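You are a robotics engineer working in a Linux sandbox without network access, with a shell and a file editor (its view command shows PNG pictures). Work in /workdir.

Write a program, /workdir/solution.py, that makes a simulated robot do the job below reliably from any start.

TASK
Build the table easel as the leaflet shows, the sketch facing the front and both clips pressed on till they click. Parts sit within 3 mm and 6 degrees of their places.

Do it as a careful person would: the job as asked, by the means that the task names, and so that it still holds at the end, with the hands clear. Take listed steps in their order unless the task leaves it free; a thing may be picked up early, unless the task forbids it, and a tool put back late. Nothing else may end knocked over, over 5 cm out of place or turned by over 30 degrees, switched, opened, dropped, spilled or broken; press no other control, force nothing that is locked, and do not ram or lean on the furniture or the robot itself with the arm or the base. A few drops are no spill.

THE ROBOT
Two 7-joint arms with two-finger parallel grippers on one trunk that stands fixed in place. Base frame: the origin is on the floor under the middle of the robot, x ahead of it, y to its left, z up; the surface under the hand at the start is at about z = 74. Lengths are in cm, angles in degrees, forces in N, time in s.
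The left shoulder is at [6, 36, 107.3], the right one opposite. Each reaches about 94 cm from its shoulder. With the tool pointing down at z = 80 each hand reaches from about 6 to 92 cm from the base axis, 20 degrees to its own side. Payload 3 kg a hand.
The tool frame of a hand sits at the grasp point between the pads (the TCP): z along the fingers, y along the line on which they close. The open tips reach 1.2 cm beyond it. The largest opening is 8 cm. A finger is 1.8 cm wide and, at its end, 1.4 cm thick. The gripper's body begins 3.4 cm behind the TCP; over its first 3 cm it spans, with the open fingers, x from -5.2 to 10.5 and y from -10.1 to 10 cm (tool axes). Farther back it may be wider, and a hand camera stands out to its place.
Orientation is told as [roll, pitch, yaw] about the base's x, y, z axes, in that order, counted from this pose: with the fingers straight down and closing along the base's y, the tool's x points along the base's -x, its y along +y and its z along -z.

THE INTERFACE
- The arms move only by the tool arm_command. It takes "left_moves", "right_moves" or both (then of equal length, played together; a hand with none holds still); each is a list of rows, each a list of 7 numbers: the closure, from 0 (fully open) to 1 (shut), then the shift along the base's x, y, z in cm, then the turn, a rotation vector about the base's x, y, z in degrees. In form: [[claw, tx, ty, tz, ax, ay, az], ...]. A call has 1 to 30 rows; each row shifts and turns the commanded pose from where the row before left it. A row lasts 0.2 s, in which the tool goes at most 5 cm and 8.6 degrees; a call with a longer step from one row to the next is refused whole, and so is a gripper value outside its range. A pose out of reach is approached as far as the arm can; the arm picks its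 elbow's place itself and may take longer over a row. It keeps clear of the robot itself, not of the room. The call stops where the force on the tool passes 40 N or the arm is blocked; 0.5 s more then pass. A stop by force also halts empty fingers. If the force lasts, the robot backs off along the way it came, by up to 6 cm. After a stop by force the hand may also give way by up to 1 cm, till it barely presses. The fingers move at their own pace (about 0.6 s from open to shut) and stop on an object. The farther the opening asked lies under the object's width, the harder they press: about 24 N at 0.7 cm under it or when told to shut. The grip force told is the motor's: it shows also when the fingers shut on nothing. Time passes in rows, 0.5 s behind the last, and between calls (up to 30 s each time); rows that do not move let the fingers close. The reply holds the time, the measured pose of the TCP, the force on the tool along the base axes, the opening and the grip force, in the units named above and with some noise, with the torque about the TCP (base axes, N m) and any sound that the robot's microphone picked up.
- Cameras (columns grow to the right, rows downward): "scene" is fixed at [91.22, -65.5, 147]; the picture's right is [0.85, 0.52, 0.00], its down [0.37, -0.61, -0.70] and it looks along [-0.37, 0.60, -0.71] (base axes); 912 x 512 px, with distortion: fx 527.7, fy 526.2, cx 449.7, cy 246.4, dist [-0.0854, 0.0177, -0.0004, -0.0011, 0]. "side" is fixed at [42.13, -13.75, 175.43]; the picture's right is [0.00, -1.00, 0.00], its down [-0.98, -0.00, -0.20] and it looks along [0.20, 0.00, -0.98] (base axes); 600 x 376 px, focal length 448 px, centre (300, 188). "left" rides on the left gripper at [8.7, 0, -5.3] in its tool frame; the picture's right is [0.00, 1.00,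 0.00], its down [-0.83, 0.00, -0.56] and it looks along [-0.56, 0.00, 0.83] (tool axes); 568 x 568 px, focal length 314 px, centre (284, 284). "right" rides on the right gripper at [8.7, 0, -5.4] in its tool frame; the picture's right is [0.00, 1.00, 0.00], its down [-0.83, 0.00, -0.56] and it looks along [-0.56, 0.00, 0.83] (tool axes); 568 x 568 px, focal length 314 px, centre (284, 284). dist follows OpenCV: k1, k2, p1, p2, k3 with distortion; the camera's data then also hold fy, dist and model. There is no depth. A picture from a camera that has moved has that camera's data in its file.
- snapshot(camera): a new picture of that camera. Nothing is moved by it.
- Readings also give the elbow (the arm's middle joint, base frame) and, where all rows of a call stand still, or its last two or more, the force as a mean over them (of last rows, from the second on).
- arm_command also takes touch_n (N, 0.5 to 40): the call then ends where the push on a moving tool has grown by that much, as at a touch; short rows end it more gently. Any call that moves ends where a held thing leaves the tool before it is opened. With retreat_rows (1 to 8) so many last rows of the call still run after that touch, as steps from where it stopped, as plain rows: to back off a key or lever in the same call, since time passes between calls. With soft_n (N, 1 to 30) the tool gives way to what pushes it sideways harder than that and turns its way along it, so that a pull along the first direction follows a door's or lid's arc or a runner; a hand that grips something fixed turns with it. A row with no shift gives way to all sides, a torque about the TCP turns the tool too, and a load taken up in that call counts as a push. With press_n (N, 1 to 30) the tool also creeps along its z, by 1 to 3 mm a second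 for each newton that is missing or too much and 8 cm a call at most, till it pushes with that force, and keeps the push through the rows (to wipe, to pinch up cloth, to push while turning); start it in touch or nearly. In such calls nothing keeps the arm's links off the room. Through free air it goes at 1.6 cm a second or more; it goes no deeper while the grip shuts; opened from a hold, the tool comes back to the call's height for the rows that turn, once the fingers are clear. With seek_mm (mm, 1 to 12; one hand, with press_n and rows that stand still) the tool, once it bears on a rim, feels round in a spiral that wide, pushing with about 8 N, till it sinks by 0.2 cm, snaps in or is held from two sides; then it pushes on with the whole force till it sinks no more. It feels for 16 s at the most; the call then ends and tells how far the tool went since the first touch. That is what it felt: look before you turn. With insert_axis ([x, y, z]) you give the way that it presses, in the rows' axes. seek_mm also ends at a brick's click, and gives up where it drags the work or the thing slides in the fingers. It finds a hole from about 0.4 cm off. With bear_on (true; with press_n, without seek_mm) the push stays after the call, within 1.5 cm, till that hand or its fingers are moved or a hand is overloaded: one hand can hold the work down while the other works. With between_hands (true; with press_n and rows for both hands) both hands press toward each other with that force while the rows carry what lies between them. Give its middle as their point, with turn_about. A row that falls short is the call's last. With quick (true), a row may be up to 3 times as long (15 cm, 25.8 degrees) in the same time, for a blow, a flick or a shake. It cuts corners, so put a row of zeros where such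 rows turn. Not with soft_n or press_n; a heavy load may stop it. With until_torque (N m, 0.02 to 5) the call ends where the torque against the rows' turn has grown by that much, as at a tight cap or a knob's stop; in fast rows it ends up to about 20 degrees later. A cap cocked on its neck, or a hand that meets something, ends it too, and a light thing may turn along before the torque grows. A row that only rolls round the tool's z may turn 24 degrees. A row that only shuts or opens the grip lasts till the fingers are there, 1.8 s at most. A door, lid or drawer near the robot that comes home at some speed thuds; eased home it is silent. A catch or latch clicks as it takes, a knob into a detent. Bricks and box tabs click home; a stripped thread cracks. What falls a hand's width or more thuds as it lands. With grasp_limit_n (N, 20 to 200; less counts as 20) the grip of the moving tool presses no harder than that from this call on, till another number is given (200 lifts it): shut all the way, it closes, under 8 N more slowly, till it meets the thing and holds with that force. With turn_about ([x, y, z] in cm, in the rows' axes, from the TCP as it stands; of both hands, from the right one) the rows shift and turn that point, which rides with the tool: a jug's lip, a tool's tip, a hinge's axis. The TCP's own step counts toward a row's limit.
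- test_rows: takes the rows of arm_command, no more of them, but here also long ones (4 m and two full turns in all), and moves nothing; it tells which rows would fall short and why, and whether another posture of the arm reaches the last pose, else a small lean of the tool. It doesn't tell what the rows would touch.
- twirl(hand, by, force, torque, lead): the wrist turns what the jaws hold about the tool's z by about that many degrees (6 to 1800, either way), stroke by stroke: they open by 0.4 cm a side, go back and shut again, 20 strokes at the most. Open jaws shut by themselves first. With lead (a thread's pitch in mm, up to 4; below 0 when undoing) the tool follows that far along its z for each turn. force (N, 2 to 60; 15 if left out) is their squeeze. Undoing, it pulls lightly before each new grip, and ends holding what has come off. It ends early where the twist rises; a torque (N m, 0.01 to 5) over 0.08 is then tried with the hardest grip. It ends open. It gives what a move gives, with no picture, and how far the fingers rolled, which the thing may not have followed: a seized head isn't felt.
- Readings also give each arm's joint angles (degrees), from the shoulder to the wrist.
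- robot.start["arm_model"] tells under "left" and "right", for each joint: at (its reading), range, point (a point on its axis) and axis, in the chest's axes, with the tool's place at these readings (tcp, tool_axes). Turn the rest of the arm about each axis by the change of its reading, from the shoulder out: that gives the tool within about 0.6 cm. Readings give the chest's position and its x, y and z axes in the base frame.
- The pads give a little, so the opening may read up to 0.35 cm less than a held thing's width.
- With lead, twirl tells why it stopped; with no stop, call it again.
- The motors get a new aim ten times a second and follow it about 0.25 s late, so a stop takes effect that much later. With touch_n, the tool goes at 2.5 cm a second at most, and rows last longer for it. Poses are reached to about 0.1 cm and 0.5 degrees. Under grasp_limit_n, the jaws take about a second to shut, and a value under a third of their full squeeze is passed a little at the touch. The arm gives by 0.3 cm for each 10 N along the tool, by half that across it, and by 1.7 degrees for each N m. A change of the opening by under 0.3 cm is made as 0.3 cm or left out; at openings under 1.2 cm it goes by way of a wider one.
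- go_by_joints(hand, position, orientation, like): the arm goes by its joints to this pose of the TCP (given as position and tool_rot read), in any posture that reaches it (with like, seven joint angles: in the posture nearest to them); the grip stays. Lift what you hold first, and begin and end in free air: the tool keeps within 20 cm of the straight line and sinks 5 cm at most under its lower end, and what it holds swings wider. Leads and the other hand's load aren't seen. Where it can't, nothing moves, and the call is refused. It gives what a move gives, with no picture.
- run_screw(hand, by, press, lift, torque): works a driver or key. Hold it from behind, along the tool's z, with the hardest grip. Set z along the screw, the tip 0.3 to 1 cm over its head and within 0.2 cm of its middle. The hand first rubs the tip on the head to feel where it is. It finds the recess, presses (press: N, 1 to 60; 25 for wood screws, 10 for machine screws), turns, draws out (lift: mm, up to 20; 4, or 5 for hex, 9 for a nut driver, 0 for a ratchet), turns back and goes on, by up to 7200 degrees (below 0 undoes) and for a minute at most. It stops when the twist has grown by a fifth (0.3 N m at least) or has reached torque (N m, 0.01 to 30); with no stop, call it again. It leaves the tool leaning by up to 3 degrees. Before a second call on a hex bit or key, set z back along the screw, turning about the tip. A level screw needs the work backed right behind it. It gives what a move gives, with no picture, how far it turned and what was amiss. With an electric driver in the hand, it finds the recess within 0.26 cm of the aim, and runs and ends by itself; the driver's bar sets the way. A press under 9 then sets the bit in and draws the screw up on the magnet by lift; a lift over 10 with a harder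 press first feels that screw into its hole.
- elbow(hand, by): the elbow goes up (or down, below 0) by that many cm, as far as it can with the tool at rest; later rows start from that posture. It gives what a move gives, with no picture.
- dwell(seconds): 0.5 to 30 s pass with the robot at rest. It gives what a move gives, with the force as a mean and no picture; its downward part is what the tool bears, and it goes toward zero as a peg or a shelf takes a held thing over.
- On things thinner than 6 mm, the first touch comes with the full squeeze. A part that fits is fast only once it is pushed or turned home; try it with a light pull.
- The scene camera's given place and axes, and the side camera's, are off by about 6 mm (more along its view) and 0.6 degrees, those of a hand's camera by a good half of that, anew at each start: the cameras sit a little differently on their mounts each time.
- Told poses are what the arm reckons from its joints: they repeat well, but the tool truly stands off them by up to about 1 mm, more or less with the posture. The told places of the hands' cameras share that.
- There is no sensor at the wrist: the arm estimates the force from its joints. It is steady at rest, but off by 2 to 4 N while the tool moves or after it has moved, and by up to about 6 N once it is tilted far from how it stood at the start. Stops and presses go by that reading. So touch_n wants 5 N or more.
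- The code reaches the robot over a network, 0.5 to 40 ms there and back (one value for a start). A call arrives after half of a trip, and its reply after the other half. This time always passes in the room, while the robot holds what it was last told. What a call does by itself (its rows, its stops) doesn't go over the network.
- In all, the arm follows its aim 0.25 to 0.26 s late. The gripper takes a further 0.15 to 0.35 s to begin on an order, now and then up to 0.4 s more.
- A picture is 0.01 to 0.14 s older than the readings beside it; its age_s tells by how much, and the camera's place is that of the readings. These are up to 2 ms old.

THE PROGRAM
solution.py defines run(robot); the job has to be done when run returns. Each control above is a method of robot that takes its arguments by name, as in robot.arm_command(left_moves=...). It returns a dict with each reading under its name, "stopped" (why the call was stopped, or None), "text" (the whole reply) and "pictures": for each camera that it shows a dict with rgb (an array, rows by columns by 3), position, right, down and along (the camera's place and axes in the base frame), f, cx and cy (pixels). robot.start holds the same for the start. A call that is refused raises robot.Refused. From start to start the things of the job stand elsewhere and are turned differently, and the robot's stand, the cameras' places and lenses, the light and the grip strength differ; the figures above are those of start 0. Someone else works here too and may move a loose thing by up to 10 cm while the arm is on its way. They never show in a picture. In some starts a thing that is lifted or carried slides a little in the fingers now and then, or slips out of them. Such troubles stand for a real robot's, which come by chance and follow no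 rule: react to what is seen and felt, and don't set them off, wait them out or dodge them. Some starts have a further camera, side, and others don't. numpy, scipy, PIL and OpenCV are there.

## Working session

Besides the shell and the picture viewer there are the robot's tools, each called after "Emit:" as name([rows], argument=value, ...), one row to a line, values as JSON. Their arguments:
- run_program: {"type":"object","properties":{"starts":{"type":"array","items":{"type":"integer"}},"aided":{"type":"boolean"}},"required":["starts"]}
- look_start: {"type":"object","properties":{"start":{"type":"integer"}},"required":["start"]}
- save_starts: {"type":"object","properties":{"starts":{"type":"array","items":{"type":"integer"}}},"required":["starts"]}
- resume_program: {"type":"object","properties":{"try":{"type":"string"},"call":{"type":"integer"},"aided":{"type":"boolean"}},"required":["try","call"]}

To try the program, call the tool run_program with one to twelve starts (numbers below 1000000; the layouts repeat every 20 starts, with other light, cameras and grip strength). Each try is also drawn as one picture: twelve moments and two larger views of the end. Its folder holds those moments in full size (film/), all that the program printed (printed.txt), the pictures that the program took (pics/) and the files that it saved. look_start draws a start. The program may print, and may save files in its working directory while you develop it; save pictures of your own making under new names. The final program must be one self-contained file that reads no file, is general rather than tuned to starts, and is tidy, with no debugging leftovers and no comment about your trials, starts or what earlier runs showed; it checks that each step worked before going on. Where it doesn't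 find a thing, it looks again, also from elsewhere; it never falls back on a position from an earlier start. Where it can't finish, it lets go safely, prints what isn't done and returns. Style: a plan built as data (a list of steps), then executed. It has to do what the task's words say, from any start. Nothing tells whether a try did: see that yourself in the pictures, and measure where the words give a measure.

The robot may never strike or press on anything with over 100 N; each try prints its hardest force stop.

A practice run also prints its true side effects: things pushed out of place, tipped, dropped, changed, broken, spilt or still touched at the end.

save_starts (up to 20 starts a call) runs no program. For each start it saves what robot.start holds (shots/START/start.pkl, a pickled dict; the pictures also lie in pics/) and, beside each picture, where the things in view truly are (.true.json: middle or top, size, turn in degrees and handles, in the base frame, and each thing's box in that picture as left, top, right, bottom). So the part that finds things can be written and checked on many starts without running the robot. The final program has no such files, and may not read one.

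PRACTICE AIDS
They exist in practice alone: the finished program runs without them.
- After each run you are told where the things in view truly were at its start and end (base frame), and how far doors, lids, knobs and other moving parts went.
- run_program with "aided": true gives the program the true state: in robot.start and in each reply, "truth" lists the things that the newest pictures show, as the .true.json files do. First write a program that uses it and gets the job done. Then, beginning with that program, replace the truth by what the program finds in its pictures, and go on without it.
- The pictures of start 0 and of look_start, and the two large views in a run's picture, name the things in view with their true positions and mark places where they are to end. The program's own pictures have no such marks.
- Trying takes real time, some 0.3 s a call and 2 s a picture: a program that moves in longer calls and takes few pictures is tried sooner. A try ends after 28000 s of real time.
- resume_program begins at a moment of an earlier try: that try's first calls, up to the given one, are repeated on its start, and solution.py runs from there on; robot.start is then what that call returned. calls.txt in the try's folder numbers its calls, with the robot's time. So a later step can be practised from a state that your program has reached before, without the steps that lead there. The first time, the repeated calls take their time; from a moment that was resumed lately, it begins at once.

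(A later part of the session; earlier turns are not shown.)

```bash
cd /workdir && cat src/a_geometry.py src/b_parts.py src/c_view.py
```

```text
"""Builds the table easel: sides, rails, ledge, board, clips and cup, in the leaflet's order.

The hand cameras find the parts by colour, then fit the edges of their models. Every part is
measured again in the fingers, against its seat, before it is put in, and checked afterwards.
Lengths are in cm and poses are 4 x 4 matrices.
"""
import contextlib
import functools
import itertools
from collections import Counter, namedtuple

import cv2
import numpy as np
from scipy import ndimage
from scipy.spatial import cKDTree
from scipy.spatial.distance import cdist
from scipy.spatial.transform import Rotation

# ---------------------------------------------------------------------------- poses

X, Y, Z = np.eye(3)
TOOL_DOWN = np.diag([-1.0, 1.0, -1.0])


def pose(position=(0, 0, 0), axes=np.eye(3)):
    result = np.eye(4)
    result[:3, :3], result[:3, 3] = axes, position
    return result


def turn(axis, degrees):
    return Rotation.from_rotvec(np.radians(degrees) * np.asarray(axis, float)).as_matrix()


def inverse(frame):
    return pose(-frame[:3, :3].T @ frame[:3, 3], frame[:3, :3].T)


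def apply(frame, points):
    return np.asarray(points, float) @ frame[:3, :3].T + frame[:3, 3]


def shifted(frame, shift):
    return pose(frame[:3, 3] + shift, frame[:3, :3])


def from_twist(twist):
    """Pose from a shift and a rotation vector in radians."""
    return pose(twist[:3], Rotation.from_rotvec(twist[3:]).as_matrix())


def to_twist(frame):
    return np.r_[frame[:3, 3], Rotation.from_matrix(frame[:3, :3]).as_rotvec()]


def rigid(frame):
    """The same pose, rid of the rounding errors that repeated products pile up."""
    return from_twist(to_twist(frame))


def difference(a, b):
    """Distance in cm and angle in degrees between two poses."""
    twist = to_twist(inverse(a) @ b)
    return np.linalg.norm(twist[:3]), np.degrees(np.linalg.norm(twist[3:]))


def unit(vector):
    return vector / np.maximum(np.linalg.norm(vector, axis=-1, keepdims=True), 1e-9)


# ---------------------------------------------------------------------------- solids

BLOCK_EDGES = [(i, i | bit) for bit in (1, 2, 4) for i in range(8) if not i & bit]
BLOCK_FACES = [[i for i in range(8) if bool(i & bit) == far] for bit in (4, 2, 1) for far in (False, True)]


def block(x, y, z):
    """The eight corners of a box with the given ranges."""
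    return np.array(list(itertools.product(x, y, z)), float)


def taper(x, y, z, top_x=None, top_y=None):
    """A block whose second z face has other ranges than its first."""
    corners = block(x, y, z)
    corners[1::2] = block(top_x or x, top_y or y, z)[1::2]
    return corners


def carved(x, y, height, pockets):
    """Blocks of a slab with pockets, each given as (x range, y range, height of its floor)."""
    blocks = []
    cuts = sorted({*x, *(v for pocket in pockets for v in pocket[0])})
    for strip in zip(cuts, cuts[1:]):
        start = y[0]
        for _, span, floor in sorted((p for p in pockets if p[0][0] < np.mean(strip) < p[0][1]),
                                     key=lambda p: p[1]):
            blocks += [block(strip, (start, span[0]), (0, height)), block(strip, span, (0, floor))]
            start = span[1]
        blocks.append(block(strip, (start, y[1]), (0, height)))
    return [b for b in blocks if np.ptp(b, axis=0).min() > 1e-6]


def around(middle, width):
    return middle - width / 2, middle + width / 2


class Solid:
    """A union of convex blocks."""

    def __init__(self, blocks):
        self.blocks = np.array(blocks)
        faces = self.blocks[:, BLOCK_FACES]
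        normals = unit(np.cross(faces[:, :, 3] - faces[:, :, 0], faces[:, :, 2] - faces[:, :, 1]))
        outward = faces.mean(2) - self.blocks.mean(1)[:, None]
        self.normals = normals * np.sign((normals * outward).sum(-1, keepdims=True))
        self.offsets = (self.normals * faces.mean(2)).sum(-1)
        self.corners = self.blocks.reshape(-1, 3)
        self.low, self.high = self.corners.min(0), self.corners.max(0)
        self.middle = (self.low + self.high) / 2
        self.radius = np.linalg.norm(self.high - self.low) / 2

    def distance(self, points):
        """A lower bound of each point's distance from the solid, negative inside."""
        beyond = np.asarray(points) @ self.normals.reshape(-1, 3).T - self.offsets.ravel()
        return beyond.reshape(*beyond.shape[:-1], *self.offsets.shape).max(-1).min(-1)

    def hit(self, origin, rays):
        """Where each ray first enters the solid, in lengths of that ray."""
        slope = rays @ self.normals.reshape(-1, 3).T
        slope[np.abs(slope) < 1e-9] = 1e-9
        at = (self.offsets.ravel() - self.normals.reshape(-1, 3) @ origin) / slope
        enter = np.where(slope < 0, at, -np.inf).reshape(len(rays), -1, 6).max(-1)
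        leave = np.where(slope > 0, at, np.inf).reshape(len(rays), -1, 6).min(-1)
        return np.where((leave - enter > 5e-4) & (enter > 0), enter, np.inf).min(-1)

    def skin(self, spacing):
        """Points on the outer surface and their normals."""
        points, normals = [], []
        for corners, face_normals in zip(self.blocks, self.normals):
            for face, normal in zip(BLOCK_FACES, face_normals):
                a, b, c, d = corners[face]
                u, v = ((np.arange(n) + 0.5) / n for n in
                        np.ceil(np.linalg.norm([b - a, c - a], axis=1) / spacing))
                u, v = (w.reshape(-1, 1) for w in np.meshgrid(u, v))
                grid = (a * (1 - u) + b * u) * (1 - v) + (c * (1 - u) + d * u) * v
                grid = grid[self.distance(grid + 0.01 * normal) > 0]
                points.append(grid)
                normals.append(np.tile(normal, (len(grid), 1)))
        return np.vstack(points), np.vstack(normals)

    def creases(self):
        """The straight edges of the surface, as pairs of ends, and the way in which each one juts out."""
        angles = (np.arange(16) + 0.5) * np.pi / 8
        lines = {}
        for corners in self.blocks:
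            for i, j in BLOCK_EDGES:
                way = unit(corners[j] - corners[i])
                length = np.linalg.norm(corners[j] - corners[i])
                cuts = np.unique(np.clip((self.corners - corners[i]) @ way, 0, length).round(5))
                u = unit(np.cross(way, np.eye(3)[np.abs(way).argmin()]))
                ring = 0.01 * (np.outer(np.cos(angles), u) + np.outer(np.sin(angles), np.cross(way, u)))
                for a, b in zip(cuts, cuts[1:]):
                    inside = self.distance(corners[i] + way * (a + b) / 2 + ring) < 0
                    if inside.sum() not in (0, 7, 8, 9, 16):
                        at, jut = corners[i] @ way, -unit(ring[inside].sum(0)) * (inside.sum() < 8)
                        key = tuple(np.r_[way, corners[i] - at * way, jut].round(4) + 0.0)
                        lines.setdefault(key, []).append([at + a, at + b])
        edges, juts = [], []
        for key, spans in lines.items():
            merged = []
            for a, b in sorted(spans):
                if merged and a <= merged[-1][1] + 1e-3:
                    merged[-1][1] = max(merged[-1][1], b)
                else:
                    merged.append([a, b])
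            edges += [np.array(key[3:6]) + np.outer(span, key[:3]) for span in merged]
            juts += [key[6:]] * len(merged)
        return np.array(edges), np.array(juts)

    def outline(self, spacing):
        """Points along all edges and over the faces, for clearance tests."""
        edges = [np.linspace(a, b, int(np.linalg.norm(b - a) / spacing) + 2) for a, b in self.creases()[0]]
        return np.vstack(edges + [self.skin(2 * spacing)[0]])


def flipped(blocks, height):
    return [b[[1, 0, 3, 2, 5, 4, 7, 6]] * (1, 1, -1) + (0, 0, height) for b in blocks]


def mirrored(blocks):
    return blocks + [b[[2, 3, 0, 1, 6, 7, 4, 5]] * (1, -1, 1) for b in blocks]


# ---------------------------------------------------------------------------- the kit

class Kind:
    """A sort of part. Its origin is under its middle; x runs to the easel's right, y to its back."""

    def __init__(self, name, colour, blocks, symmetry=1, sheet=None, rounding=0.04):
        self.name, self.colour, self.solid, self.rounding = name, colour, Solid(blocks), rounding
        self.edges, self.juts = self.solid.creases()
        self.skin, self.skin_normals = self.solid.skin(0.5)
        self.papered = np.zeros(len(self.skin), bool)
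        if sheet is not None:
            self.edges = np.vstack([self.edges, sheet[[(0, 1), (1, 5), (5, 4), (4, 0)]]])
            self.juts = np.vstack([self.juts, np.zeros((4, 3))])
            self.papered = Solid([sheet]).distance(self.skin) < 0
        self.outline = self.solid.outline(0.5)
        self.twins = [pose(axes=turn(Z, 360 * i / symmetry)) for i in range(symmetry)]

    def inset(self, edges, normals):
        """How far from the sharp edges the rounded ones appear, along these normals to the lines of sight."""
        jut = np.sqrt(2) * (self.juts[edges] * normals).sum(1)
        return self.rounding * np.where(np.abs(jut) > 1, np.sign(jut) - jut, -0.3 * jut)


THICK = around(0, 0.9)
BASE = Kind("base", "red wood", carved(around(0, 24), around(0, 15), 2.0, [
    (around(-8.5, 1.0), around(0, 12.1), 0.8),
    (around(3.5, 1.0), around(0, 12.1), 0.8),
    (around(9.2, 3.7), around(3.0, 3.7), 0.8)]), rounding=0.1)
SIDE = Kind("side", "pale wood", [
    block(THICK, (-6, -5.5), (0, 4.3)),
    block(THICK, (-5.5, 3.6), (0, 3.6)),
    taper(THICK, (-2.35, 3.6), (3.6, 13.6), top_y=(0.4, 3.6)),
    taper(THICK, (0.4, 1.7), (13.6, 15), top_y=(0.785, 1.7)),
    block(THICK, (2.7, 3.6), (13.6, 15)),
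    block(THICK, (3.6, 4.3), (0, 4.6)),
    block(THICK, (4.3, 5.3), (0, 3.2)),
    block(THICK, (5.3, 6), (0, 4.6))])
RAIL = Kind("rail", "pale wood", flipped(carved(around(0, 16), THICK, 2.8, [
    (around(x, 1.02), THICK, 1.4) for x in (-6, 6)]), 2.8), symmetry=2)
LEDGE = Kind("ledge", "red wood", flipped(carved(around(0, 19), around(0, 2.9), 1.6, [
    (around(x, 1.06), around(0, 2.9), 1.0) for x in (-6, 6)]), 1.6)
    + [b + (0, 0, 1.6) for b in carved(around(0, 19), (-1.45, 0.55), 0.7, [
        (around(0, 18.05), (-1.1, 0.2), 0.0)])])
BOARD = Kind("board", "brown wood", carved(around(0, 19), around(0, 0.6), 15.5, [
    (around(x, 3.2), around(0, 0.6), 15.0) for x in (-5.5, 5.5)]),
    sheet=block(around(0, 17.1), (-0.33, -0.29), (1.5, 14.45)), rounding=0.02)
CLIP = Kind("clip", "red", flipped(carved(around(0, 3), around(0, 1.3), 2.6, [
    (around(0, 3), around(0, 0.7), 1.2)]), 2.6), symmetry=2, rounding=0.12)
CUP = Kind("cup", "blue", carved(around(0, 3.6), around(0, 3.6), 6.0, [
    (around(0, 3.1), around(0, 3.1), 0.3)]), symmetry=4)
RACK = Kind("rack", "dark wood", carved(around(0, 17), around(0, 25), 1.8, [
    *((around(x, 1.04), around(5, 12.2), 0.6) for x in (-4, 4)),
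    *((around(0, 16.2), around(y, 1.04), 0.8) for y in (-5, -10))]))
HOLDER = Kind("holder", "dark wood", carved(around(0, 20), around(0, 12), 2.0, [
    (around(0, 19.2), around(4, 0.74), 0.5)]) + [block(around(0, 14), around(-3.2, 0.6), (2, 4))])

# What the stands are made to hold, and where.
STORED = {
    RACK: [(SIDE, pose((x, 5, 0.6))) for x in (-4, 4)] + [(RAIL, pose((0, y, 0.8))) for y in (-5, -10)],
    HOLDER: [(BOARD, pose((0, 4, 0.5)))] + [(CLIP, pose((x, -3.2, 2.6))) for x in (-4, 4)],
}


# ---------------------------------------------------------------------------- things and pictures

TABLE = 74.0
# Shades of each material: logarithms of red to green, blue to green and brightness, against the table's.
SHADES = {
    "table": [(0, 0, 0), (0, 0, -0.6), (0.04, 0.02, 0.25)],
    "paper": [(0.18, 0.05, 0.7), (0.18, 0.03, 0.2), (0.17, 0.03, -0.5), (0.14, 0, -1.3)],
    "red wood": [(0.55, -0.15, -0.2), (0.48, -0.06, -0.1), (0.4, 0.02, 0.1), (0.32, 0.08, 0.35),
                 (0.55, -0.2, -1.0), (0.68, -0.2, -1.2), (0.45, -0.2, -1.3)],
    "pale wood": [(0.34, -0.18, 0.3), (0.36, -0.25, -0.1), (0.38, -0.33, -0.4), (0.36, -0.35, -0.9)],
    "brown wood": [(0.39, -0.12, 0), (0.4, -0.24, -0.6)],
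    "dark wood": [(0.34, -0.05, -0.2), (0.35, -0.1, -0.6), (0.35, -0.2, -0.9), (0.33, -0.18, -1.3)],
    "red": [(0.62, 0.12, 0.3), (0.78, 0.08, 0.1), (0.93, 0.03, -0.1), (1.08, 0, -0.2), (1.25, -0.05, -0.3),
            (0.9, -0.15, -0.9), (1.08, -0.18, -1.0), (1.27, -0.2, -1.0)],
    "blue": [(-0.03, 0.27, -0.1), (-0.15, 0.38, -0.4), (-0.33, 0.47, -0.7), (-0.28, 0.32, -1.1), (-0.2, 0.17, -1.6)],
}
SHADE_SPREAD = np.float32([0.06, 0.06, 0.35])


class Thing:
    """One part and where it is believed to be: on its own, or in a hand."""

    def __init__(self, kind, frame):
        self.kind, self.frame, self.hand, self.grip = kind, frame, None, None

    @property
    def pose(self):
        return self.hand.tool @ self.frame if self.hand else self.frame

    def middle(self):
        return apply(self.pose, self.kind.solid.middle)

    def pass_to(self, hand):
        self.frame, self.hand = inverse(hand.tool) @ self.pose if hand else self.pose, hand


GRIPPER = Solid([
    taper((-3.2, 3.2), (-10.3, 10.3), (-11, -3.4), top_x=(-2.1, 2.1)),
    block((-5.3, -2), (-1.6, 1.6), (-8.3, -4.5)),
    block((7.3, 11.2), (-1.4, 1.4), (-8.4, -4.4)),
    taper((2, 5), (-0.6, 0.6), (-10.2, -6.6), top_x=(7, 9)),
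    block((-4.5, 4.5), (-4.5, 4.5), (-22, -11)),
    block((-3.2, 3.2), (-8.6, 8.6), (-16, -11))])
PALM = Solid([block((-2.2, 2.4), (-11, 11), (-6, -3.2))])


@functools.cache
def fingers(gap, margin=0.0):
    y, m = gap / 2, margin
    return Solid(mirrored([block((-0.9 - m, 0.9 + m), (y - m, y + 1.4 + m), (-1.0 - m, 1.2 + m)),
                           taper((-1.05 - m, 1.05 + m), (y + 1.0 - m, y + 2.6 + m), (-3.6, -1.0),
                                 top_x=(-0.9 - m, 0.9 + m), top_y=(y + 0.6 - m, y + 1.5 + m))]))


def camera_pose(picture):
    axes = np.c_[picture["right"], picture["down"], picture["along"]]
    return pose(picture["position"], Rotation.from_matrix(axes).as_matrix())


class View:
    """A picture from a hand's camera."""

    def __init__(self, picture, hand):
        self.hand, self.f = hand, picture["f"]
        self.centre = np.array([picture["cx"], picture["cy"]]) - 0.5
        self.rgb = np.asarray(picture["rgb"], np.float32)
        self.tool = pose(hand.tool[:3, 3], (camera_pose(picture) @ inverse(hand.told_mount))[:3, :3])
        self.partner_tool = hand.partner.tool
        self.fingers, self.partner_fingers = (fingers(round(each.gap, 1), 0.12) for each in (hand, hand.partner))
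        logs = np.log(cv2.GaussianBlur(self.rgb, (0, 0), 0.8) + 8)
        self.shades = logs @ np.float32([[1, 0, 1 / 3], [-1, -1, 1 / 3], [0, 1, 1 / 3]])
        self.likenesses = None

    def camera(self):
        return self.tool @ self.hand.mount

    def project(self, points):
        return self.centre + self.f * points[..., :2] / np.maximum(points[..., 2:], 0.5)

    def rays(self, pixels):
        return np.concatenate([(pixels - self.centre) / self.f, np.ones_like(pixels[..., :1])], axis=-1)

    def contains(self, pixels, border=5):
        return ((pixels > border) & (pixels < np.array(self.rgb.shape[1::-1]) - 1 - border)).all(-1)

    def likeness(self, colour):
        """How much each pixel looks like this material, from 0 to 1."""
        if self.likenesses is None:
            shades = ((self.shades - self.hand.table_shade) / SHADE_SPREAD).reshape(-1, 3)
            square, odds = (shades * shades) @ np.ones(3, np.float32), {}
            for name, typical in SHADES.items():
                nearest = np.min([t @ t - shades @ (2 * t) for t in np.float32(typical) / SHADE_SPREAD], axis=0)
                odds[name] = (1 + (square + nearest).reshape(self.rgb.shape[:2]) / 5) ** -4
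            best = np.max(list(odds.values()), axis=0) + 1e-3
            self.likenesses = {name: value / best for name, value in odds.items()}
        return self.likenesses[colour]

    def edges_near(self, pixels, normals, reach, colour, inside):
        """The offsets and strengths of the strongest edges on the line across each point."""
        steps = np.arange(-reach - 3, reach + 4)
        lines = pixels[:, None] + steps[:, None] * normals[:, None]
        along = (normals @ [[0, 1], [-1, 0]])[:, None]
        profile = sum(sample(self.rgb, lines + k * along) for k in (-1.5, 0, 1.5)) / 3
        slope = np.linalg.norm(profile[:, 3:-1] - profile[:, 1:-3], axis=-1)
        before, here, after = slope[:, :-2], slope[:, 1:-1], slope[:, 2:]
        peak = (here >= before) & (here > after) & self.contains(lines[:, 3:-3], 1)
        offsets = steps[3:-3] + 0.5 * (before - after) / np.minimum(before - 2 * here + after, -1e-3) * peak
        contrast = (here / (8 + 0.08 * np.linalg.norm(profile[:, 3:-3], axis=-1))) ** 2
        like = sample(self.likeness(colour), lines)
        strengths = peak * contrast / (1 + contrast)
        for side, within in zip((like[:, :-6] + like[:, 1:-5], like[:, 5:-1] + like[:, 6:]), inside):
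            strengths = strengths * np.where(within[:, None], 0.3 + 0.35 * side, 1 - 0.15 * side)
        best = np.argsort(-strengths, axis=1)[:, :3 + reach // 4]
        return np.take_along_axis(offsets, best, 1), np.take_along_axis(strengths, best, 1)


def sample(image, pixels):
    """The image's values at a two-dimensional array of pixel places."""
    return cv2.remap(image, pixels.astype(np.float32), None, cv2.INTER_LINEAR)


def first_hit(solids, rays):
    """Where rays from the camera first meet one of these solids, each given with its pose in the camera."""
    first, ways = np.full(len(rays), np.inf), unit(rays)
    for solid, frame in solids:
        centre = apply(frame, solid.middle)
        near = centre @ centre - (ways @ centre) ** 2 < solid.radius ** 2
        if near.any():
            first[near] = np.minimum(first[near], solid.hit(inverse(frame)[:3, 3], rays[near] @ frame[:3, :3]))
    return first
```

```bash
cd /workdir && cat src/d_fit.py src/e_find.py
```

```text
# ---------------------------------------------------------------------------- fitting edges

EDGE_ERROR = 0.012
TRUST = 2.0


class Unknown:
    """A small motion of something about a frame, with the value and the spread expected of it."""

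    def __init__(self, frame, shift, degrees, expected=np.zeros(6), start=np.zeros(6)):
        self.frame, self.expected, self.twist = frame, expected, start
        self.spread = np.r_[np.broadcast_to(shift, 3), np.radians(np.broadcast_to(degrees, 3))]

    def motion(self):
        return self.frame @ from_twist(self.twist) @ inverse(self.frame)


def at_rest(thing, shift, degrees):
    """A part may have slid and turned on what it stands on; a thin one may lean in its slot."""
    if np.abs(thing.pose[2, :3]).max() < 0.985:
        return loose(thing, shift, degrees)
    if thing.pose[2, 2] < 0.5:
        return Unknown(pose(thing.middle()), (shift, shift, 0.05), (0.3, 0.3, degrees))
    leaning = np.where(thing.kind.solid.high[1::-1] < 0.7, min(degrees, 2), 0.12)
    return Unknown(thing.pose, (shift, shift, 0.04), (*leaning, degrees))


def in_fingers(thing, shift, degrees, start=np.zeros(6)):
    """A part may slide along the pads and turn about their middle, but it stays flat against them."""
    pads = pose(0.3 * Z)
    flat = to_twist(inverse(thing.frame @ thing.grip.tool @ pads) @ pads) * (0, 1, 0, 1, 0, 1)
    return Unknown(pads, (shift, 0.1, shift), (0.4, degrees, 0.4), flat + start, start)


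def in_seat(thing, seat):
    """A part has a little play about its seat. The sides can lean, and the upper parts sway with them."""
    back = min((to_twist(inverse(thing.pose) @ seat @ twin) for twin in thing.kind.twins), key=np.linalg.norm)
    sway = 0.05 + 0.02 * (seat[2, 3] - TABLE) * (thing.kind is not SIDE)
    return Unknown(thing.pose, (sway, 0.06, 0.04), (0.4, 2.0 if thing.kind is SIDE else 0.4, 0.4), back)


def loose(thing, shift, degrees):
    return Unknown(pose(thing.middle(), thing.pose[:3, :3]), shift, degrees)


class Fit:
    """Moves things, and if asked the cameras, till their edges lie on those of the pictures.

    `unknowns` maps each thing, hand (for its camera's mount) or view (for the arm's error in
    that picture) to an Unknown. Things that ride on another one name it in `carried`.
    """

    def __init__(self, views, unknowns, scene, carried=None):
        self.views, self.unknowns, self.carried = views, unknowns, carried or {}
        self.things = [key for key in unknowns if isinstance(key, Thing)]
        self.things += [thing for thing in self.carried if thing not in unknowns]
        self.scene = list(dict.fromkeys(self.things + list(scene)))
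        self.columns = {key: slice(6 * i, 6 * i + 6) for i, key in enumerate(unknowns)}
        self.spread = np.concatenate([u.spread for u in unknowns.values()] + [[]])

    def motion(self, key):
        return self.unknowns[key].motion() if key in self.unknowns else np.eye(4)

    def frames(self, view):
        """The tool's frame and the world's, as this view's camera has them."""
        tool = inverse(self.motion(view.hand) @ view.hand.mount)
        return tool, tool @ inverse(view.tool @ self.motion(view))

    def parent(self, thing, view):
        """The frame in which a thing's pose is kept, as this view's camera has it."""
        tool, world = self.frames(view)
        if thing.hand:
            return tool if thing.hand is view.hand else world @ view.partner_tool
        return world @ self.motion(self.carried.get(thing))

    def seen_pose(self, thing, view):
        return self.parent(thing, view) @ self.motion(thing) @ thing.frame

    def slopes(self, thing, view, points, pull):
        """How each unknown moves the picture of these points along `pull`."""
        tool, world = self.frames(view)
        movers = [(thing, self.parent(thing, view), 1), (view.hand, tool, -1)]
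        if thing.hand is not view.hand:
            movers += [(view, tool, -1), (self.carried.get(thing), world, 1)]
        slopes = np.zeros((len(points), len(self.spread)))
        for key, parent, sign in movers:
            if key in self.unknowns:
                frame = parent @ self.unknowns[key].frame
                arm = points - apply(frame, self.unknowns[key].twist[:3])
                slopes[:, self.columns[key]] = sign * np.c_[pull @ frame[:3, :3],
                                                            np.cross(arm, pull) @ frame[:3, :3]]
        return slopes

    def hiders(self, view):
        tool, world = self.frames(view)
        return [(thing.kind.solid, self.seen_pose(thing, view)) for thing in self.scene] + [
            (PALM, tool), (view.fingers, tool), (GRIPPER, world @ view.partner_tool),
            (view.partner_fingers, world @ view.partner_tool)]

    def visible(self, view, points):
        """Which of these points, given in the camera's frame, are in the picture and not hidden."""
        keep = (points[:, 2] > 2) & view.contains(view.project(points))
        keep[keep] = first_hit(self.hiders(view), points[keep]) > 0.997
        return keep

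    def samples(self, view, thing, spacing):
        """Visible points on a thing's edges: place, pixel, edge normal in the picture, edge number."""
        ends = apply(self.seen_pose(thing, view), thing.kind.edges)
        numbers = np.flatnonzero(ends[:, :, 2].max(1) > 2)
        ends = ends[numbers]
        lengths = np.linalg.norm(np.diff(view.project(ends), axis=1)[:, 0], axis=1)
        counts = np.clip((lengths - 2) / spacing, 0, 60).round().astype(int)
        edge = np.repeat(np.arange(len(ends)), counts)
        part = (np.arange(len(edge)) - np.repeat(counts.cumsum() - counts, counts) + 1) / (counts[edge] + 1)
        way = ends[edge, 1] - ends[edge, 0]
        points = ends[edge, 0] + part[:, None] * way
        pixels = view.project(points)
        along = unit(view.project(points + 1e-3 * way) - pixels)
        keep = self.visible(view, points)
        return points[keep], pixels[keep], along[keep] @ [[0, 1], [-1, 0]], numbers[edge[keep]]

    def measure(self, reach, spacing, apart):
        """For every edge point: its slopes, and the offsets and strengths of the picture's edges near it."""
        rows = []
        for view in self.views:
            for thing in self.things:
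                points, pixels, normals, edges = self.samples(view, thing, spacing)
                keep = uncrowded(pixels, normals, apart)
                points, pixels, normals, edges = points[keep], pixels[keep], normals[keep], edges[keep]
                if len(points) < 3:
                    continue
                pull = np.c_[normals, -(normals * points[:, :2]).sum(1) / points[:, 2]] * view.f / points[:, 2:]
                frame = self.seen_pose(thing, view)
                inside = [np.isfinite(thing.kind.solid.hit(
                    inverse(frame)[:3, 3], view.rays(pixels + side * normals) @ frame[:3, :3])) for side in (-2, 2)]
                offsets, strengths = view.edges_near(pixels, normals, reach, thing.kind.colour, inside)
                scale = np.linalg.norm(pull, axis=1)
                offsets -= (scale * thing.kind.inset(edges, unit(pull) @ frame[:3, :3]))[:, None]
                rows.append(dict(view=view, thing=thing, pixels=pixels, normals=normals, edges=edges,
                                 offsets=offsets, strengths=strengths, scale=scale,
                                 slopes=self.slopes(thing, view, points, pull)))
        self.rows = rows
        if not rows:
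            return None
        return [np.concatenate([row[name] for row in rows]) for name in ("slopes", "offsets", "strengths", "scale", "edges")]

    def twists(self):
        return np.concatenate([u.twist for u in self.unknowns.values()])

    def step(self, change):
        for key, unknown in self.unknowns.items():
            unknown.twist = unknown.twist + change[self.columns[key]]

    def settle(self, data, change, widths):
        """Robust least squares from `change` on, each point drawn to its best edge nearby.

        The points of one edge may all be a little out together, as its look depends on the light.
        """
        slopes, offsets, strengths, scale, edges = data
        rows, firsts = np.arange(len(slopes)), np.flatnonzero(np.diff(edges, prepend=-1))
        twists = np.concatenate([u.twist - u.expected for u in self.unknowns.values()])
        for width in widths:
            misses = offsets - (slopes @ change)[:, None]
            weights = strengths * np.exp(-0.5 * (misses / width) ** 2)
            best = weights.argmax(1)
            weight = TRUST * weights[rows, best] / max(width, 1.0) ** 2
            both, bias = np.c_[slopes, offsets[rows, best]], EDGE_ERROR * scale
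            common = np.add.reduceat(both * (weight * bias)[:, None], firsts)
            sums = (both.T * weight) @ both - (common.T / (1 + np.add.reduceat(weight * bias ** 2, firsts))) @ common
            normal = sums[:-1, :-1] + np.diag(self.spread ** -2)
            change = np.linalg.solve(normal, sums[:-1, -1] - twists / self.spread ** 2)
        self.normal = normal
        return change, weights[rows, best].sum() - 0.5 * (((twists + change) / self.spread) ** 2).sum()

    def search(self, reach):
        """Tries many motions within the expected spread and takes the best."""
        data = self.measure(reach, 7, 0)
        if data is None:
            return self
        slopes, offsets, strengths = data[:3]
        width = max(1.5, reach / 9)
        table = (strengths[:, :, None] * np.exp(
            -0.5 * ((offsets[:, :, None] - np.arange(-reach - 1, reach + 2)) / width) ** 2)).max(1)
        table[:, [0, -1]] = 0
        trials = np.random.default_rng(0).normal(size=(2500, len(self.spread))) * self.spread
        trials[0] = 0
        cells = np.clip(np.rint(trials @ slopes.T) + reach + 1, 0, 2 * reach + 2).astype(int)
        scores = table[np.arange(len(table)), cells].sum(1)
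        seeds = trials[np.r_[0, np.argsort(-scores)[:14]]]
        widths = np.geomspace(1.5 * width, 1.1, 8)
        self.step(max((self.settle(data, seed, widths) for seed in seeds), key=lambda found: found[1])[0])
        return self

    def refine(self, rounds=((6, 2.5), (4, 1.2))):
        for reach, width in rounds:
            data = self.measure(reach, 4, 3.5)
            if data is not None:
                self.step(self.settle(data, np.zeros(len(self.spread)), np.geomspace(width, 0.8, 5))[0])
        return self

    def support(self):
        """For each thing, the share of its edge points that the pictures confirm, and their number."""
        self.measure(4, 4, 3.5)
        result = {}
        for thing in self.things:
            found = [(row["strengths"] * (np.abs(row["offsets"]) < 1.2)).max(1) > 0.25
                     for row in self.rows if row["thing"] is thing]
            found = np.concatenate(found) if found else np.zeros(0)
            result[thing] = (found.sum() / max(len(found), 1), len(found))
        return result

    def colouring(self, thing):
        """How well the pictures show a thing's own colours on its faces, from 0 to 1."""
        kind, total, weight = thing.kind, 0.0, 1e-9
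        for view in self.views:
            frame = self.seen_pose(thing, view)
            points = apply(frame, kind.skin)
            area = -(kind.skin_normals @ frame[:3, :3].T * unit(points)).sum(1) / (points ** 2).sum(1)
            keep = np.flatnonzero(area > 0)
            keep = keep[self.visible(view, points[keep])]
            if len(keep):
                own, paper = (sample(view.likeness(colour), view.project(points[keep])[None])[0]
                              for colour in (kind.colour, "paper"))
                total += np.where(kind.papered[keep], paper, own) @ area[keep]
                weight += area[keep].sum()
        return total / weight

    def quality(self, thing):
        share, count = self.support()[thing]
        return share * count / (count + 4) * self.colouring(thing)

    def commit(self):
        for thing in self.things:
            thing.frame = rigid(self.motion(self.carried.get(thing)) @ self.motion(thing) @ thing.frame)
        for key, unknown in self.unknowns.items():
            if isinstance(key, View):
                key.tool = key.tool @ unknown.motion()
            elif not isinstance(key, Thing):
                key.mount = unknown.motion() @ key.mount
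            unknown.twist = np.zeros(6)
        return self


def uncrowded(pixels, normals, apart):
    """Leaves out the points that have another, parallel edge so near that the two blur together."""
    keep = np.ones(len(pixels), bool)
    if apart and len(pixels):
        i, j = cKDTree(pixels).query_pairs(apart + 1.5, output_type="ndarray").T
        across = np.abs(((pixels[i] - pixels[j]) * normals[i]).sum(1))
        crowded = (np.abs((normals[i] * normals[j]).sum(1)) > 0.9) & (across > 0.7) & (across < apart)
        keep[i[crowded]] = keep[j[crowded]] = False
    return keep


# ---------------------------------------------------------------------------- finding things

CELL = 0.4
FACES_UP = [np.eye(3), turn(X, 90), turn(X, -90), turn(X, 180), turn(Y, 90), turn(Y, -90)]


def table_shade(views):
    """The table's shade in one camera: that of the greenest part of what lies before the robot."""
    cells = np.array(list(itertools.product(range(40, 90), range(-35, 35), [TABLE])))
    shades = []
    for view in views:
        points = apply(inverse(view.camera()), cells)
        shades.append(sample(view.shades, view.project(points[Fit([], {}, []).visible(view, points)])[None])[0])
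    shades = np.vstack(shades)
    shade = np.median(shades[shades[:, 0] < np.percentile(shades[:, 0], 30)], axis=0)
    return np.median(shades[np.abs(shades - shade)[:, :2].max(1) < 0.07], axis=0)


def resting(kind):
    """The different ways in which a part can lie on a level top, each with its middle over the origin."""
    ways = []
    for axes in FACES_UP:
        size = np.abs(axes) @ (kind.solid.high - kind.solid.low)
        same = any(np.allclose(axes[2] @ twin[:3, :3], way[2, :3]) for way in ways for twin in kind.twins)
        if size[2] < 4 * size[:2].min() and not same:
            ways.append(pose(Z * size[2] / 2 - axes @ kind.solid.middle, axes))
    return ways


def apart(kind, a, b):
    """How far a part's corners lie apart in two poses; a turn that leaves it looking the same doesn't count."""
    corners = block(*zip(kind.solid.low, kind.solid.high))
    return min(np.linalg.norm(apply(a @ twin, corners) - apply(b, corners), axis=1).max() for twin in kind.twins)


def nearest_twin(kind, a, b):
    """Of the turns that leave a part looking the same, the one that takes pose a nearest to b."""
    return min(kind.twins, key=lambda twin: difference(a @ twin, b)[1])


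def crowded(thing, scene, share):
    """Whether more than this share of a thing would lie in the bulk of another one."""
    for other in scene:
        points = apply(inverse(other.pose) @ thing.pose, thing.kind.skin[::7])
        if other.hand is None and (other.kind.solid.distance(points) < 0.05).mean() > share:
            return True
    return False


class Chart:
    """What several pictures show on level planes over the table, as far as no known thing hides it."""

    def __init__(self, views, scene, x=(18, 116), y=(-70, 62)):
        self.views, self.scene = views, scene
        self.cells = np.stack(np.meshgrid(np.arange(*x, CELL), np.arange(*y, CELL), [0.0], indexing="ij"), -1)[:, :, 0]
        self.depths = []
        for view in views:
            pixels = np.stack(np.meshgrid(*(np.arange(0.0, n, 4) for n in view.rgb.shape[1::-1])), -1)
            depth = first_hit(Fit([], {}, scene).hiders(view), view.rays(pixels).reshape(-1, 3))
            depth = np.minimum(depth, 500).reshape(pixels.shape[:2]).astype(np.float32)
            self.depths.append(cv2.erode(depth, np.ones((3, 3))))

    def agreed(self, colour, height):
        """How well the pictures agree that each cell at this height is of this material.

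        Bare table speaks more against it than another colour does, which may be something in front.
        """
        logs, count = -0.5, 0.25
        for view, depth in zip(self.views, self.depths):
            points = apply(inverse(view.camera()), self.cells + Z * height)
            pixels = view.project(points)
            seen = view.contains(pixels) & (points[..., 2] > 2) & (points[..., 2] < sample(depth, pixels / 4) + 1)
            likeness = np.maximum(view.likeness(colour), 0.3 - 0.22 * view.likeness("table"))
            logs, count = logs + seen * sample(np.log(likeness), pixels), count + seen
        return np.exp(logs / count)

    def guesses(self, kind, ways, floors, count):
        """The poses at which the part's footprint best matches its colour."""
        found = []
        for way, floor in itertools.product(ways, floors):
            middle = apply(way, kind.solid.middle)
            layer = self.agreed(kind.colour, floor + middle[2]).astype(np.float32)
            half = int((kind.solid.radius + 2) / CELL)
            for yaw in range(0, 360, 4):
                placed = pose(axes=turn(Z, yaw)) @ way
                scores = cv2.filter2D(layer, -1, footprint(kind, placed, half), borderType=cv2.BORDER_REPLICATE)
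                peaks = np.argwhere((scores == cv2.dilate(scores, np.ones((7, 7)))) & (scores > 0.12))
                for i, j in sorted(peaks, key=lambda at: -scores[tuple(at)])[:4]:
                    found.append((scores[i, j], shifted(placed, self.cells[i, j] + Z * floor)))
        best = []
        for _, frame in sorted(found, key=lambda entry: -entry[0]):
            if (all(apart(kind, frame, other) > 0.25 * kind.solid.radius for other in best)
                    and not crowded(Thing(kind, frame), self.scene, 0.3)):
                best.append(frame)
            if len(best) == count:
                break
        return best

    def backdrop(self):
        """Points that fill the leaflets leaning at the back, the wall's distance, and the bare table's cells."""
        patches, _ = ndimage.label(ndimage.binary_erosion(self.agreed("table", TABLE) > 0.62))
        central = patches[:, np.abs(self.cells[0, :, 1]) < 25]
        bare = np.isin(patches, np.flatnonzero(np.bincount(central.ravel()) * CELL ** 2 > 20)) & (patches > 0)
        pale = cv2.blur(np.float32(self.agreed("paper", TABLE) > 0.4), (5, 11)) > 0.5
        xs, ys = self.cells[:, 0, 0], self.cells[0, :, 1]
        rows = np.flatnonzero(bare.sum(0) * CELL > 5)
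        fronts = np.full(len(ys), np.inf)
        for row in rows:
            ground = np.flatnonzero(bare[:, row])
            behind = np.flatnonzero(pale[:, row] & (xs > xs[ground[5]] + 25))
            fronts[row] = xs[behind[0] if len(behind) else ground[-1]]
        wall = np.percentile(fronts[rows], 92)
        fronts = ndimage.minimum_filter(ndimage.grey_opening(ndimage.median_filter(fronts, 7), 31), 9) - 0.6
        points = [(x, y, TABLE + z) for y, front in zip(ys[::4], fronts[::4]) if front < wall - 5
                  for z in np.arange(0, 29, 1.6) for x in np.arange(front + z / 1.65, min(front + 22, wall), 2.5)]
        return np.reshape(points, (-1, 3)), wall, self.cells[bare][:, :2]


def footprint(kind, frame, half):
    """Weights for matching: positive under the part, negative in a ring around it."""
    under = np.zeros((2 * half + 1,) * 2, np.uint8)
    for corners in apply(frame, kind.solid.blocks):
        hull = cv2.convexHull(np.rint(16 * (corners[:, 1::-1] / CELL + half)).astype(np.int32))
        cv2.fillConvexPoly(under, hull, 1, shift=4)
    away = cv2.distanceTransform(1 - under, cv2.DIST_L2, 3) * CELL
    ring = (away > 0.5) & (away < 1.8)
    return np.float32(under / under.sum() - ring / ring.sum())


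def mount_error(hand, cm, degrees):
    return Unknown(pose(hand.mount[:3, 3]), cm, degrees)


def pixels_for(cm, thing, views):
    """How many pixels this length takes up at the thing, in the nearest picture."""
    return int(np.clip(max(cm * v.f / np.linalg.norm(v.camera()[:3, 3] - thing.middle()) for v in views), 8, 30))


def recognise(kind, guesses, views, scene, load=(), hands=(), askew=False):
    """Fits a part with its load at each guessed pose; gives the best quality and its fit.

    The cameras of the given hands are adjusted too. A part that may be askew is free to tip and rise.
    """
    best = 0.0, None
    for frame in guesses:
        thing = Thing(kind, frame)
        if askew:
            for cm, degrees in ((1.0, 10), (0.6, 6)):
                Fit(views, {thing: loose(thing, cm, degrees)}, scene).search(30).refine().commit()
        unknowns = {thing: (loose if askew else at_rest)(thing, 0.7, min(15, 30 / kind.solid.radius))}
        unknowns.update({hand: mount_error(hand, 0.35, 0.3) for hand in hands})
        riders = {Thing(rider, frame @ seat): thing for rider, seat in load}
        fit = Fit(views, unknowns, scene, riders).search(pixels_for(2.2, thing, views)).refine()
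        best = max(best, (fit.quality(thing), fit), key=lambda entry: entry[0])
    return best
```

```bash
cd /workdir && cat src/f_arm.py src/g_room.py
```

```text
# ---------------------------------------------------------------------------- arms

WIDEST = 8.0
EASY_POSTURE = np.array([10.0, 10.0, 0.0, 115.0, 0.0, 55.0, -45.0])


class Trouble(Exception):
    """A step did not go as planned."""


def reading_pose(reading, name):
    axes = Rotation.from_euler("xyz", reading[name + "_tool_rot"], degrees=True).as_matrix()
    return pose(reading[name + "_position"], axes @ TOOL_DOWN)


def between(a, b, part):
    """The pose that lies this part of the way from a to b."""
    spin = Rotation.from_matrix(b[:3, :3] @ a[:3, :3].T).as_rotvec()
    return pose(a[:3, 3] + part * (b[:3, 3] - a[:3, 3]), Rotation.from_rotvec(part * spin).as_matrix() @ a[:3, :3])


def divided(path, cm, degrees):
    """The path after its first pose, in steps no longer than these."""
    steps = []
    for a, b in zip(path, path[1:]):
        far, angle = difference(a, b)
        count = int(max(far / cm, angle / degrees)) + 1
        steps += [between(a, b, (i + 1) / count) for i in range(count)]
    return steps


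class Chain:
    """The joints of one arm. Works on many postures at once."""

    def __init__(self, model, chest):
        self.at = np.array(model["at"])
        self.low, self.high = np.array(model["range"]).T
        self.points = apply(chest, model["point"])
        self.axes = unit(np.array(model["axis"]) @ chest[:3, :3].T)
        self.tool = chest @ pose(model["tcp"], Rotation.from_matrix(np.transpose(model["tool_axes"])).as_matrix())

    def forward(self, postures):
        """Tool poses, and a point and the axis of every joint."""
        angles = np.radians(postures - self.at)
        frame = np.tile(np.eye(4), (len(angles), 1, 1))
        points, axes = [], []
        for angle, point, axis in zip(angles.T, self.points, self.axes):
            points.append(frame[:, :3, :3] @ point + frame[:, :3, 3])
            axes.append(frame[:, :3, :3] @ axis)
            joint = np.tile(np.eye(4), (len(angles), 1, 1))
            joint[:, :3, :3] = Rotation.from_rotvec(angle[:, None] * axis).as_matrix()
            joint[:, :3, 3] = point - joint[:, :3, :3] @ point
            frame = frame @ joint
        return frame @ self.tool, np.stack(points, 1), np.stack(axes, 1)

    def solve(self, targets, seeds=None, margin=7.0):
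        """Postures with the elbow up for these tool poses, and which of them are reached."""
        targets = np.asarray(targets)
        low, high = self.low + margin, self.high - margin
        low[3] = 38.0
        postures = self.guess(targets) if seeds is None else np.array(seeds, float)
        for step in range(40):
            postures = np.clip(postures, low, high)
            tools, points, axes = self.forward(postures)
            spin = Rotation.from_matrix(targets[:, :3, :3] @ tools[:, :3, :3].transpose(0, 2, 1)).as_rotvec()
            miss = np.c_[targets[:, :3, 3] - tools[:, :3, 3], 25 * spin]
            size = np.linalg.norm(miss, axis=1)
            if size.max() < 0.02 and step > 3:
                break
            slopes = np.concatenate([np.cross(axes, tools[:, None, :3, 3] - points), 25 * axes], axis=2)
            drift = np.radians(EASY_POSTURE - postures) * (0, 0, 0.2, 0, 0, 0, 0) * (step < 25)
            wanted = miss * np.minimum(1, 15 / (size + 1e-9))[:, None] - np.einsum("nj,njk->nk", drift, slopes)
            normal = slopes.transpose(0, 2, 1) @ slopes + 3 * np.eye(6)
            postures = postures + np.degrees(drift + (slopes @ np.linalg.solve(normal, wanted[:, :, None]))[:, :, 0])
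        return postures, size < 0.15

    def guess(self, targets):
        """The easy posture, swung toward each target and with the hand rolled to suit it."""
        postures = np.tile(EASY_POSTURE, (len(targets), 1))
        way = targets[:, :3, 3] - 20 * targets[:, :3, 2] - self.points[0]
        postures[:, 0] = np.degrees(np.arctan2(way[:, 1], way[:, 0])) * np.sign(self.axes[0, 2])
        tools, _, axes = self.forward(postures)
        spin = Rotation.from_matrix(targets[:, :3, :3] @ tools[:, :3, :3].transpose(0, 2, 1)).as_quat()
        roll = 2 * np.degrees(np.arctan2((spin[:, :3] * axes[:, 6]).sum(1), spin[:, 3]))
        postures[:, 6] += (roll + 180) % 360 - 180
        return postures


class Hand:
    """One arm with its gripper and camera."""

    def __init__(self, robot, name, readings):
        self.robot, self.name, self.readings = robot, name, readings
        chest = pose(readings["chest position"], np.transpose(readings["chest axes"]))
        self.chain = Chain(readings["arm_model"][name], chest)
        self.outward = np.sign(self.chain.points[0, 1])
        picture = robot.snapshot(camera=name)["pictures"][name]
        self.told_mount = inverse(self.tool) @ camera_pose(picture)
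        self.mount = self.told_mount.copy()
        self.closure = max(0.0, 1 - self.gap / WIDEST)
        self.aim = self.tool
        self.partner = self.table_shade = None
        self.clicked = False

    @property
    def tool(self):
        return reading_pose(self.readings, self.name)

    @property
    def gap(self):
        return self.readings[self.name + "_finger_gap"]

    @property
    def posture(self):
        return np.array(self.readings[self.name + "_joint angles"])

    @property
    def force(self):
        return np.array(self.readings[self.name + "_wrist_force"])

    def call(self, control, **arguments):
        try:
            reply = getattr(self.robot, control)(**arguments)
        except self.robot.Refused as refusal:
            raise Trouble(f"the robot refused a call: {refusal}") from refusal
        self.readings.update(reply)
        self.clicked |= any(sound in str(reply.get("heard")) for sound in ("snap", "click"))
        if "heard" in reply:
            note("heard", reply["heard"])
        return reply

    def rows(self, path):
        rows = []
        for a, b in zip([self.aim] + path, path):
            spin = Rotation.from_matrix(b[:3, :3] @ a[:3, :3].T).as_rotvec(degrees=True)
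            rows.append([float(v) for v in (self.closure, *(b[:3, 3] - a[:3, 3]), *spin)])
        return rows

    def move(self, *waypoints, pace=4.5, settle=0, **options):
        """Goes through these tool poses; tells whether a touch, if one was to be felt for, ended the move."""
        rows = self.rows(divided([self.aim, *waypoints], pace, 8.0) + [waypoints[-1]] * settle)
        for first in range(0, len(rows), 30):
            reply = self.call("arm_command", **{self.name + "_moves": rows[first:first + 30]}, **options)
            if reply["stopped"]:
                break
        far, angle = difference(waypoints[-1], self.tool)
        self.aim = between(waypoints[-1], self.tool, 1 if reply["stopped"] or far > 0.4 or angle > 1.5 else 0.25)
        if reply["stopped"] and ("touch_n" not in options or "left the tool" in reply["stopped"]):
            raise Trouble(reply["stopped"])
        return bool(reply["stopped"])

    def creep(self, goal, touch_n=7):
        """A short, slow move that also makes up for what the arm has fallen short so far."""
        self.aim = self.tool
        return self.move(goal, pace=0.15, settle=1, touch_n=touch_n)

    def stay(self, rows=1, **options):
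        reply = self.call("arm_command", **{self.name + "_moves": [[float(self.closure)] + [0.0] * 6] * rows}, **options)
        if options or reply["stopped"]:
            self.aim = self.tool
        return reply

    def open_to(self, gap):
        self.closure = float(np.clip(1 - gap / WIDEST, 0, 1))
        return self.stay()

    def look(self):
        return View(self.robot.snapshot(camera=self.name)["pictures"][self.name], self)

    def tool_for_camera(self, position, pitch, yaw):
        """The tool pose with the camera at this place; at pitch 34 it looks straight down."""
        axes = turn(Z, yaw) @ turn(Y, pitch) @ TOOL_DOWN
        return pose(np.asarray(position, float) - axes @ self.mount[:3, 3], axes)


# ---------------------------------------------------------------------------- keeping clear

GRIPPER_POINTS = GRIPPER.outline(1.0)
BALL = 6.5
ROOMY = 1.5


def arm_balls(chain, posture):
    """The middles of balls that cover the wrist and the forearm."""
    (tool,), (points,), (axes,) = chain.forward(posture[None])
    wrist, forearm = points[4], unit(points[3] - points[4])
    spots = [wrist + along * forearm + across * axes[5] for along in (0, 9) for across in (-5, 0, 5)]
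    return np.array(spots + [wrist + 18 * forearm, wrist + 27 * forearm, points[3], apply(tool, -20 * Z)])


def arm_points(chain, posture, tool, gap):
    """Points over a whole arm, for the other one to keep clear of."""
    ball = BALL * unit(Solid([block((-1, 1), (-1, 1), (-1, 1))]).skin(0.5)[0])
    return np.vstack([apply(tool, GRIPPER_POINTS), apply(tool, fingers(round(gap, 1)).corners),
                      *(middle + ball for middle in arm_balls(chain, posture))])


class Room:
    """What a hand and its load must keep clear of: the table, the wall and a cloud of points."""

    def __init__(self, points, wall):
        self.points, self.wall = points, wall

    def plus(self, *clouds):
        return Room(np.vstack([self.points, *clouds]), self.wall)

    def clearance(self, solid, frame, enough=3.0):
        """The distance of a solid at this pose from everything, as far as it is less than enough."""
        corners = apply(frame, solid.corners)
        near = self.points
        for axis, low, high in zip((2, 1, 0), corners.min(0)[::-1] - enough, corners.max(0)[::-1] + enough):
            near = near[(near[:, axis] > low) & (near[:, axis] < high)]
        return min(corners[:, 2].min() - TABLE, self.wall - 1.5 - corners[:, 0].max(),
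                   solid.distance(apply(inverse(frame), near)).min(initial=enough))

    def arm_clearance(self, chain, posture):
        balls = arm_balls(chain, posture)
        near = self.points[self.points[:, 2] > balls[:, 2].min() - BALL - 3]
        nearest = cdist(balls, near).min() if len(near) else np.inf
        return min(nearest, balls[:, 2].min() - TABLE, self.wall - balls[:, 0].max()) - BALL

    def spare(self, tool, gap, load=None):
        """The clearances of the gripper's body, the fingers and the load: a solid and its pose in the tool."""
        return np.array([self.clearance(GRIPPER, tool), self.clearance(fingers(round(gap, 1)), tool),
                         self.clearance(load[0], tool @ load[1]) if load else 3])

    def way_out(self, tool, legs, gap, load=None):
        """Follows legs, each a direction and a length, and goes on along the last until there is room.

        Gives the cost of the way's narrowness and the poses at its bends and its end.
        """
        tightest, path = np.full(3, np.inf), []
        for direction, length in legs:
            last = len(path) == len(legs) - 1
            for far in np.arange(0, 24, 1.5) if last else np.arange(0, length, 1.5):
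                spare = self.spare(shifted(tool, far * direction), gap, load)
                tightest = np.minimum(tightest, spare)
                if (tightest < (0.3, 0.12, -0.2)).any():
                    return np.inf, None
                if last and far >= length and spare.min() >= ROOMY:
                    cost = np.maximum((ROOMY, 0.45, -1) - tightest, 0) ** 2 @ (0.6, 6, 0)
                    return cost, path + [shifted(tool, far * direction)]
            tool = shifted(tool, length * direction)
            path.append(tool)
        return np.inf, None

    def route(self, hand, goal, gap, load=None):
        """Tool poses along the lowest way to a goal that keeps clear, or None."""
        chain, start = hand.chain, hand.tool
        (last,), (reached,) = chain.solve([goal])
        if not reached:
            return None
        at_ends = [self.spare(end, gap, load) - 0.4 for end in (start, goal)]
        heights = (0, *np.arange(min(start[2, 3], goal[2, 3]) + 4, 130, 4))
        for margin, height in itertools.product((2.5, 1.0), heights):
            raised = [shifted(end, Z * max(height - end[2, 3], 0)) for end in (start, goal)]
            corners = [hand.posture, *chain.solve(raised, [hand.posture, last])[0], last]
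            postures = np.vstack([np.linspace(a, b, int(np.abs(b - a).max() / 2) + 2)[1:]
                                  for a, b in zip(corners, corners[1:])])
            tools = chain.forward(postures)[0]
            needed = np.minimum(margin, np.minimum(*(
                spare + 0.1 * np.linalg.norm(tools[:, :3, 3] - end[:3, 3], axis=1)[:, None]
                for spare, end in zip(at_ends, (start, goal)))))
            if all((self.spare(tool, gap, load) >= least).all() and self.arm_clearance(chain, posture) > 0
                   for tool, posture, least in zip(tools, postures, needed)):
                return thinned([start, *tools[:-1], goal])
        return None


def thinned(path):
    """As few of a path's poses as leave each step within one row."""
    kept = [path[0]]
    for here, after in zip(path[1:], path[2:]):
        far, angle = difference(kept[-1], after)
        if far > 4.2 or angle > 7.8:
            kept.append(here)
    return kept[1:] + [path[-1]]
```

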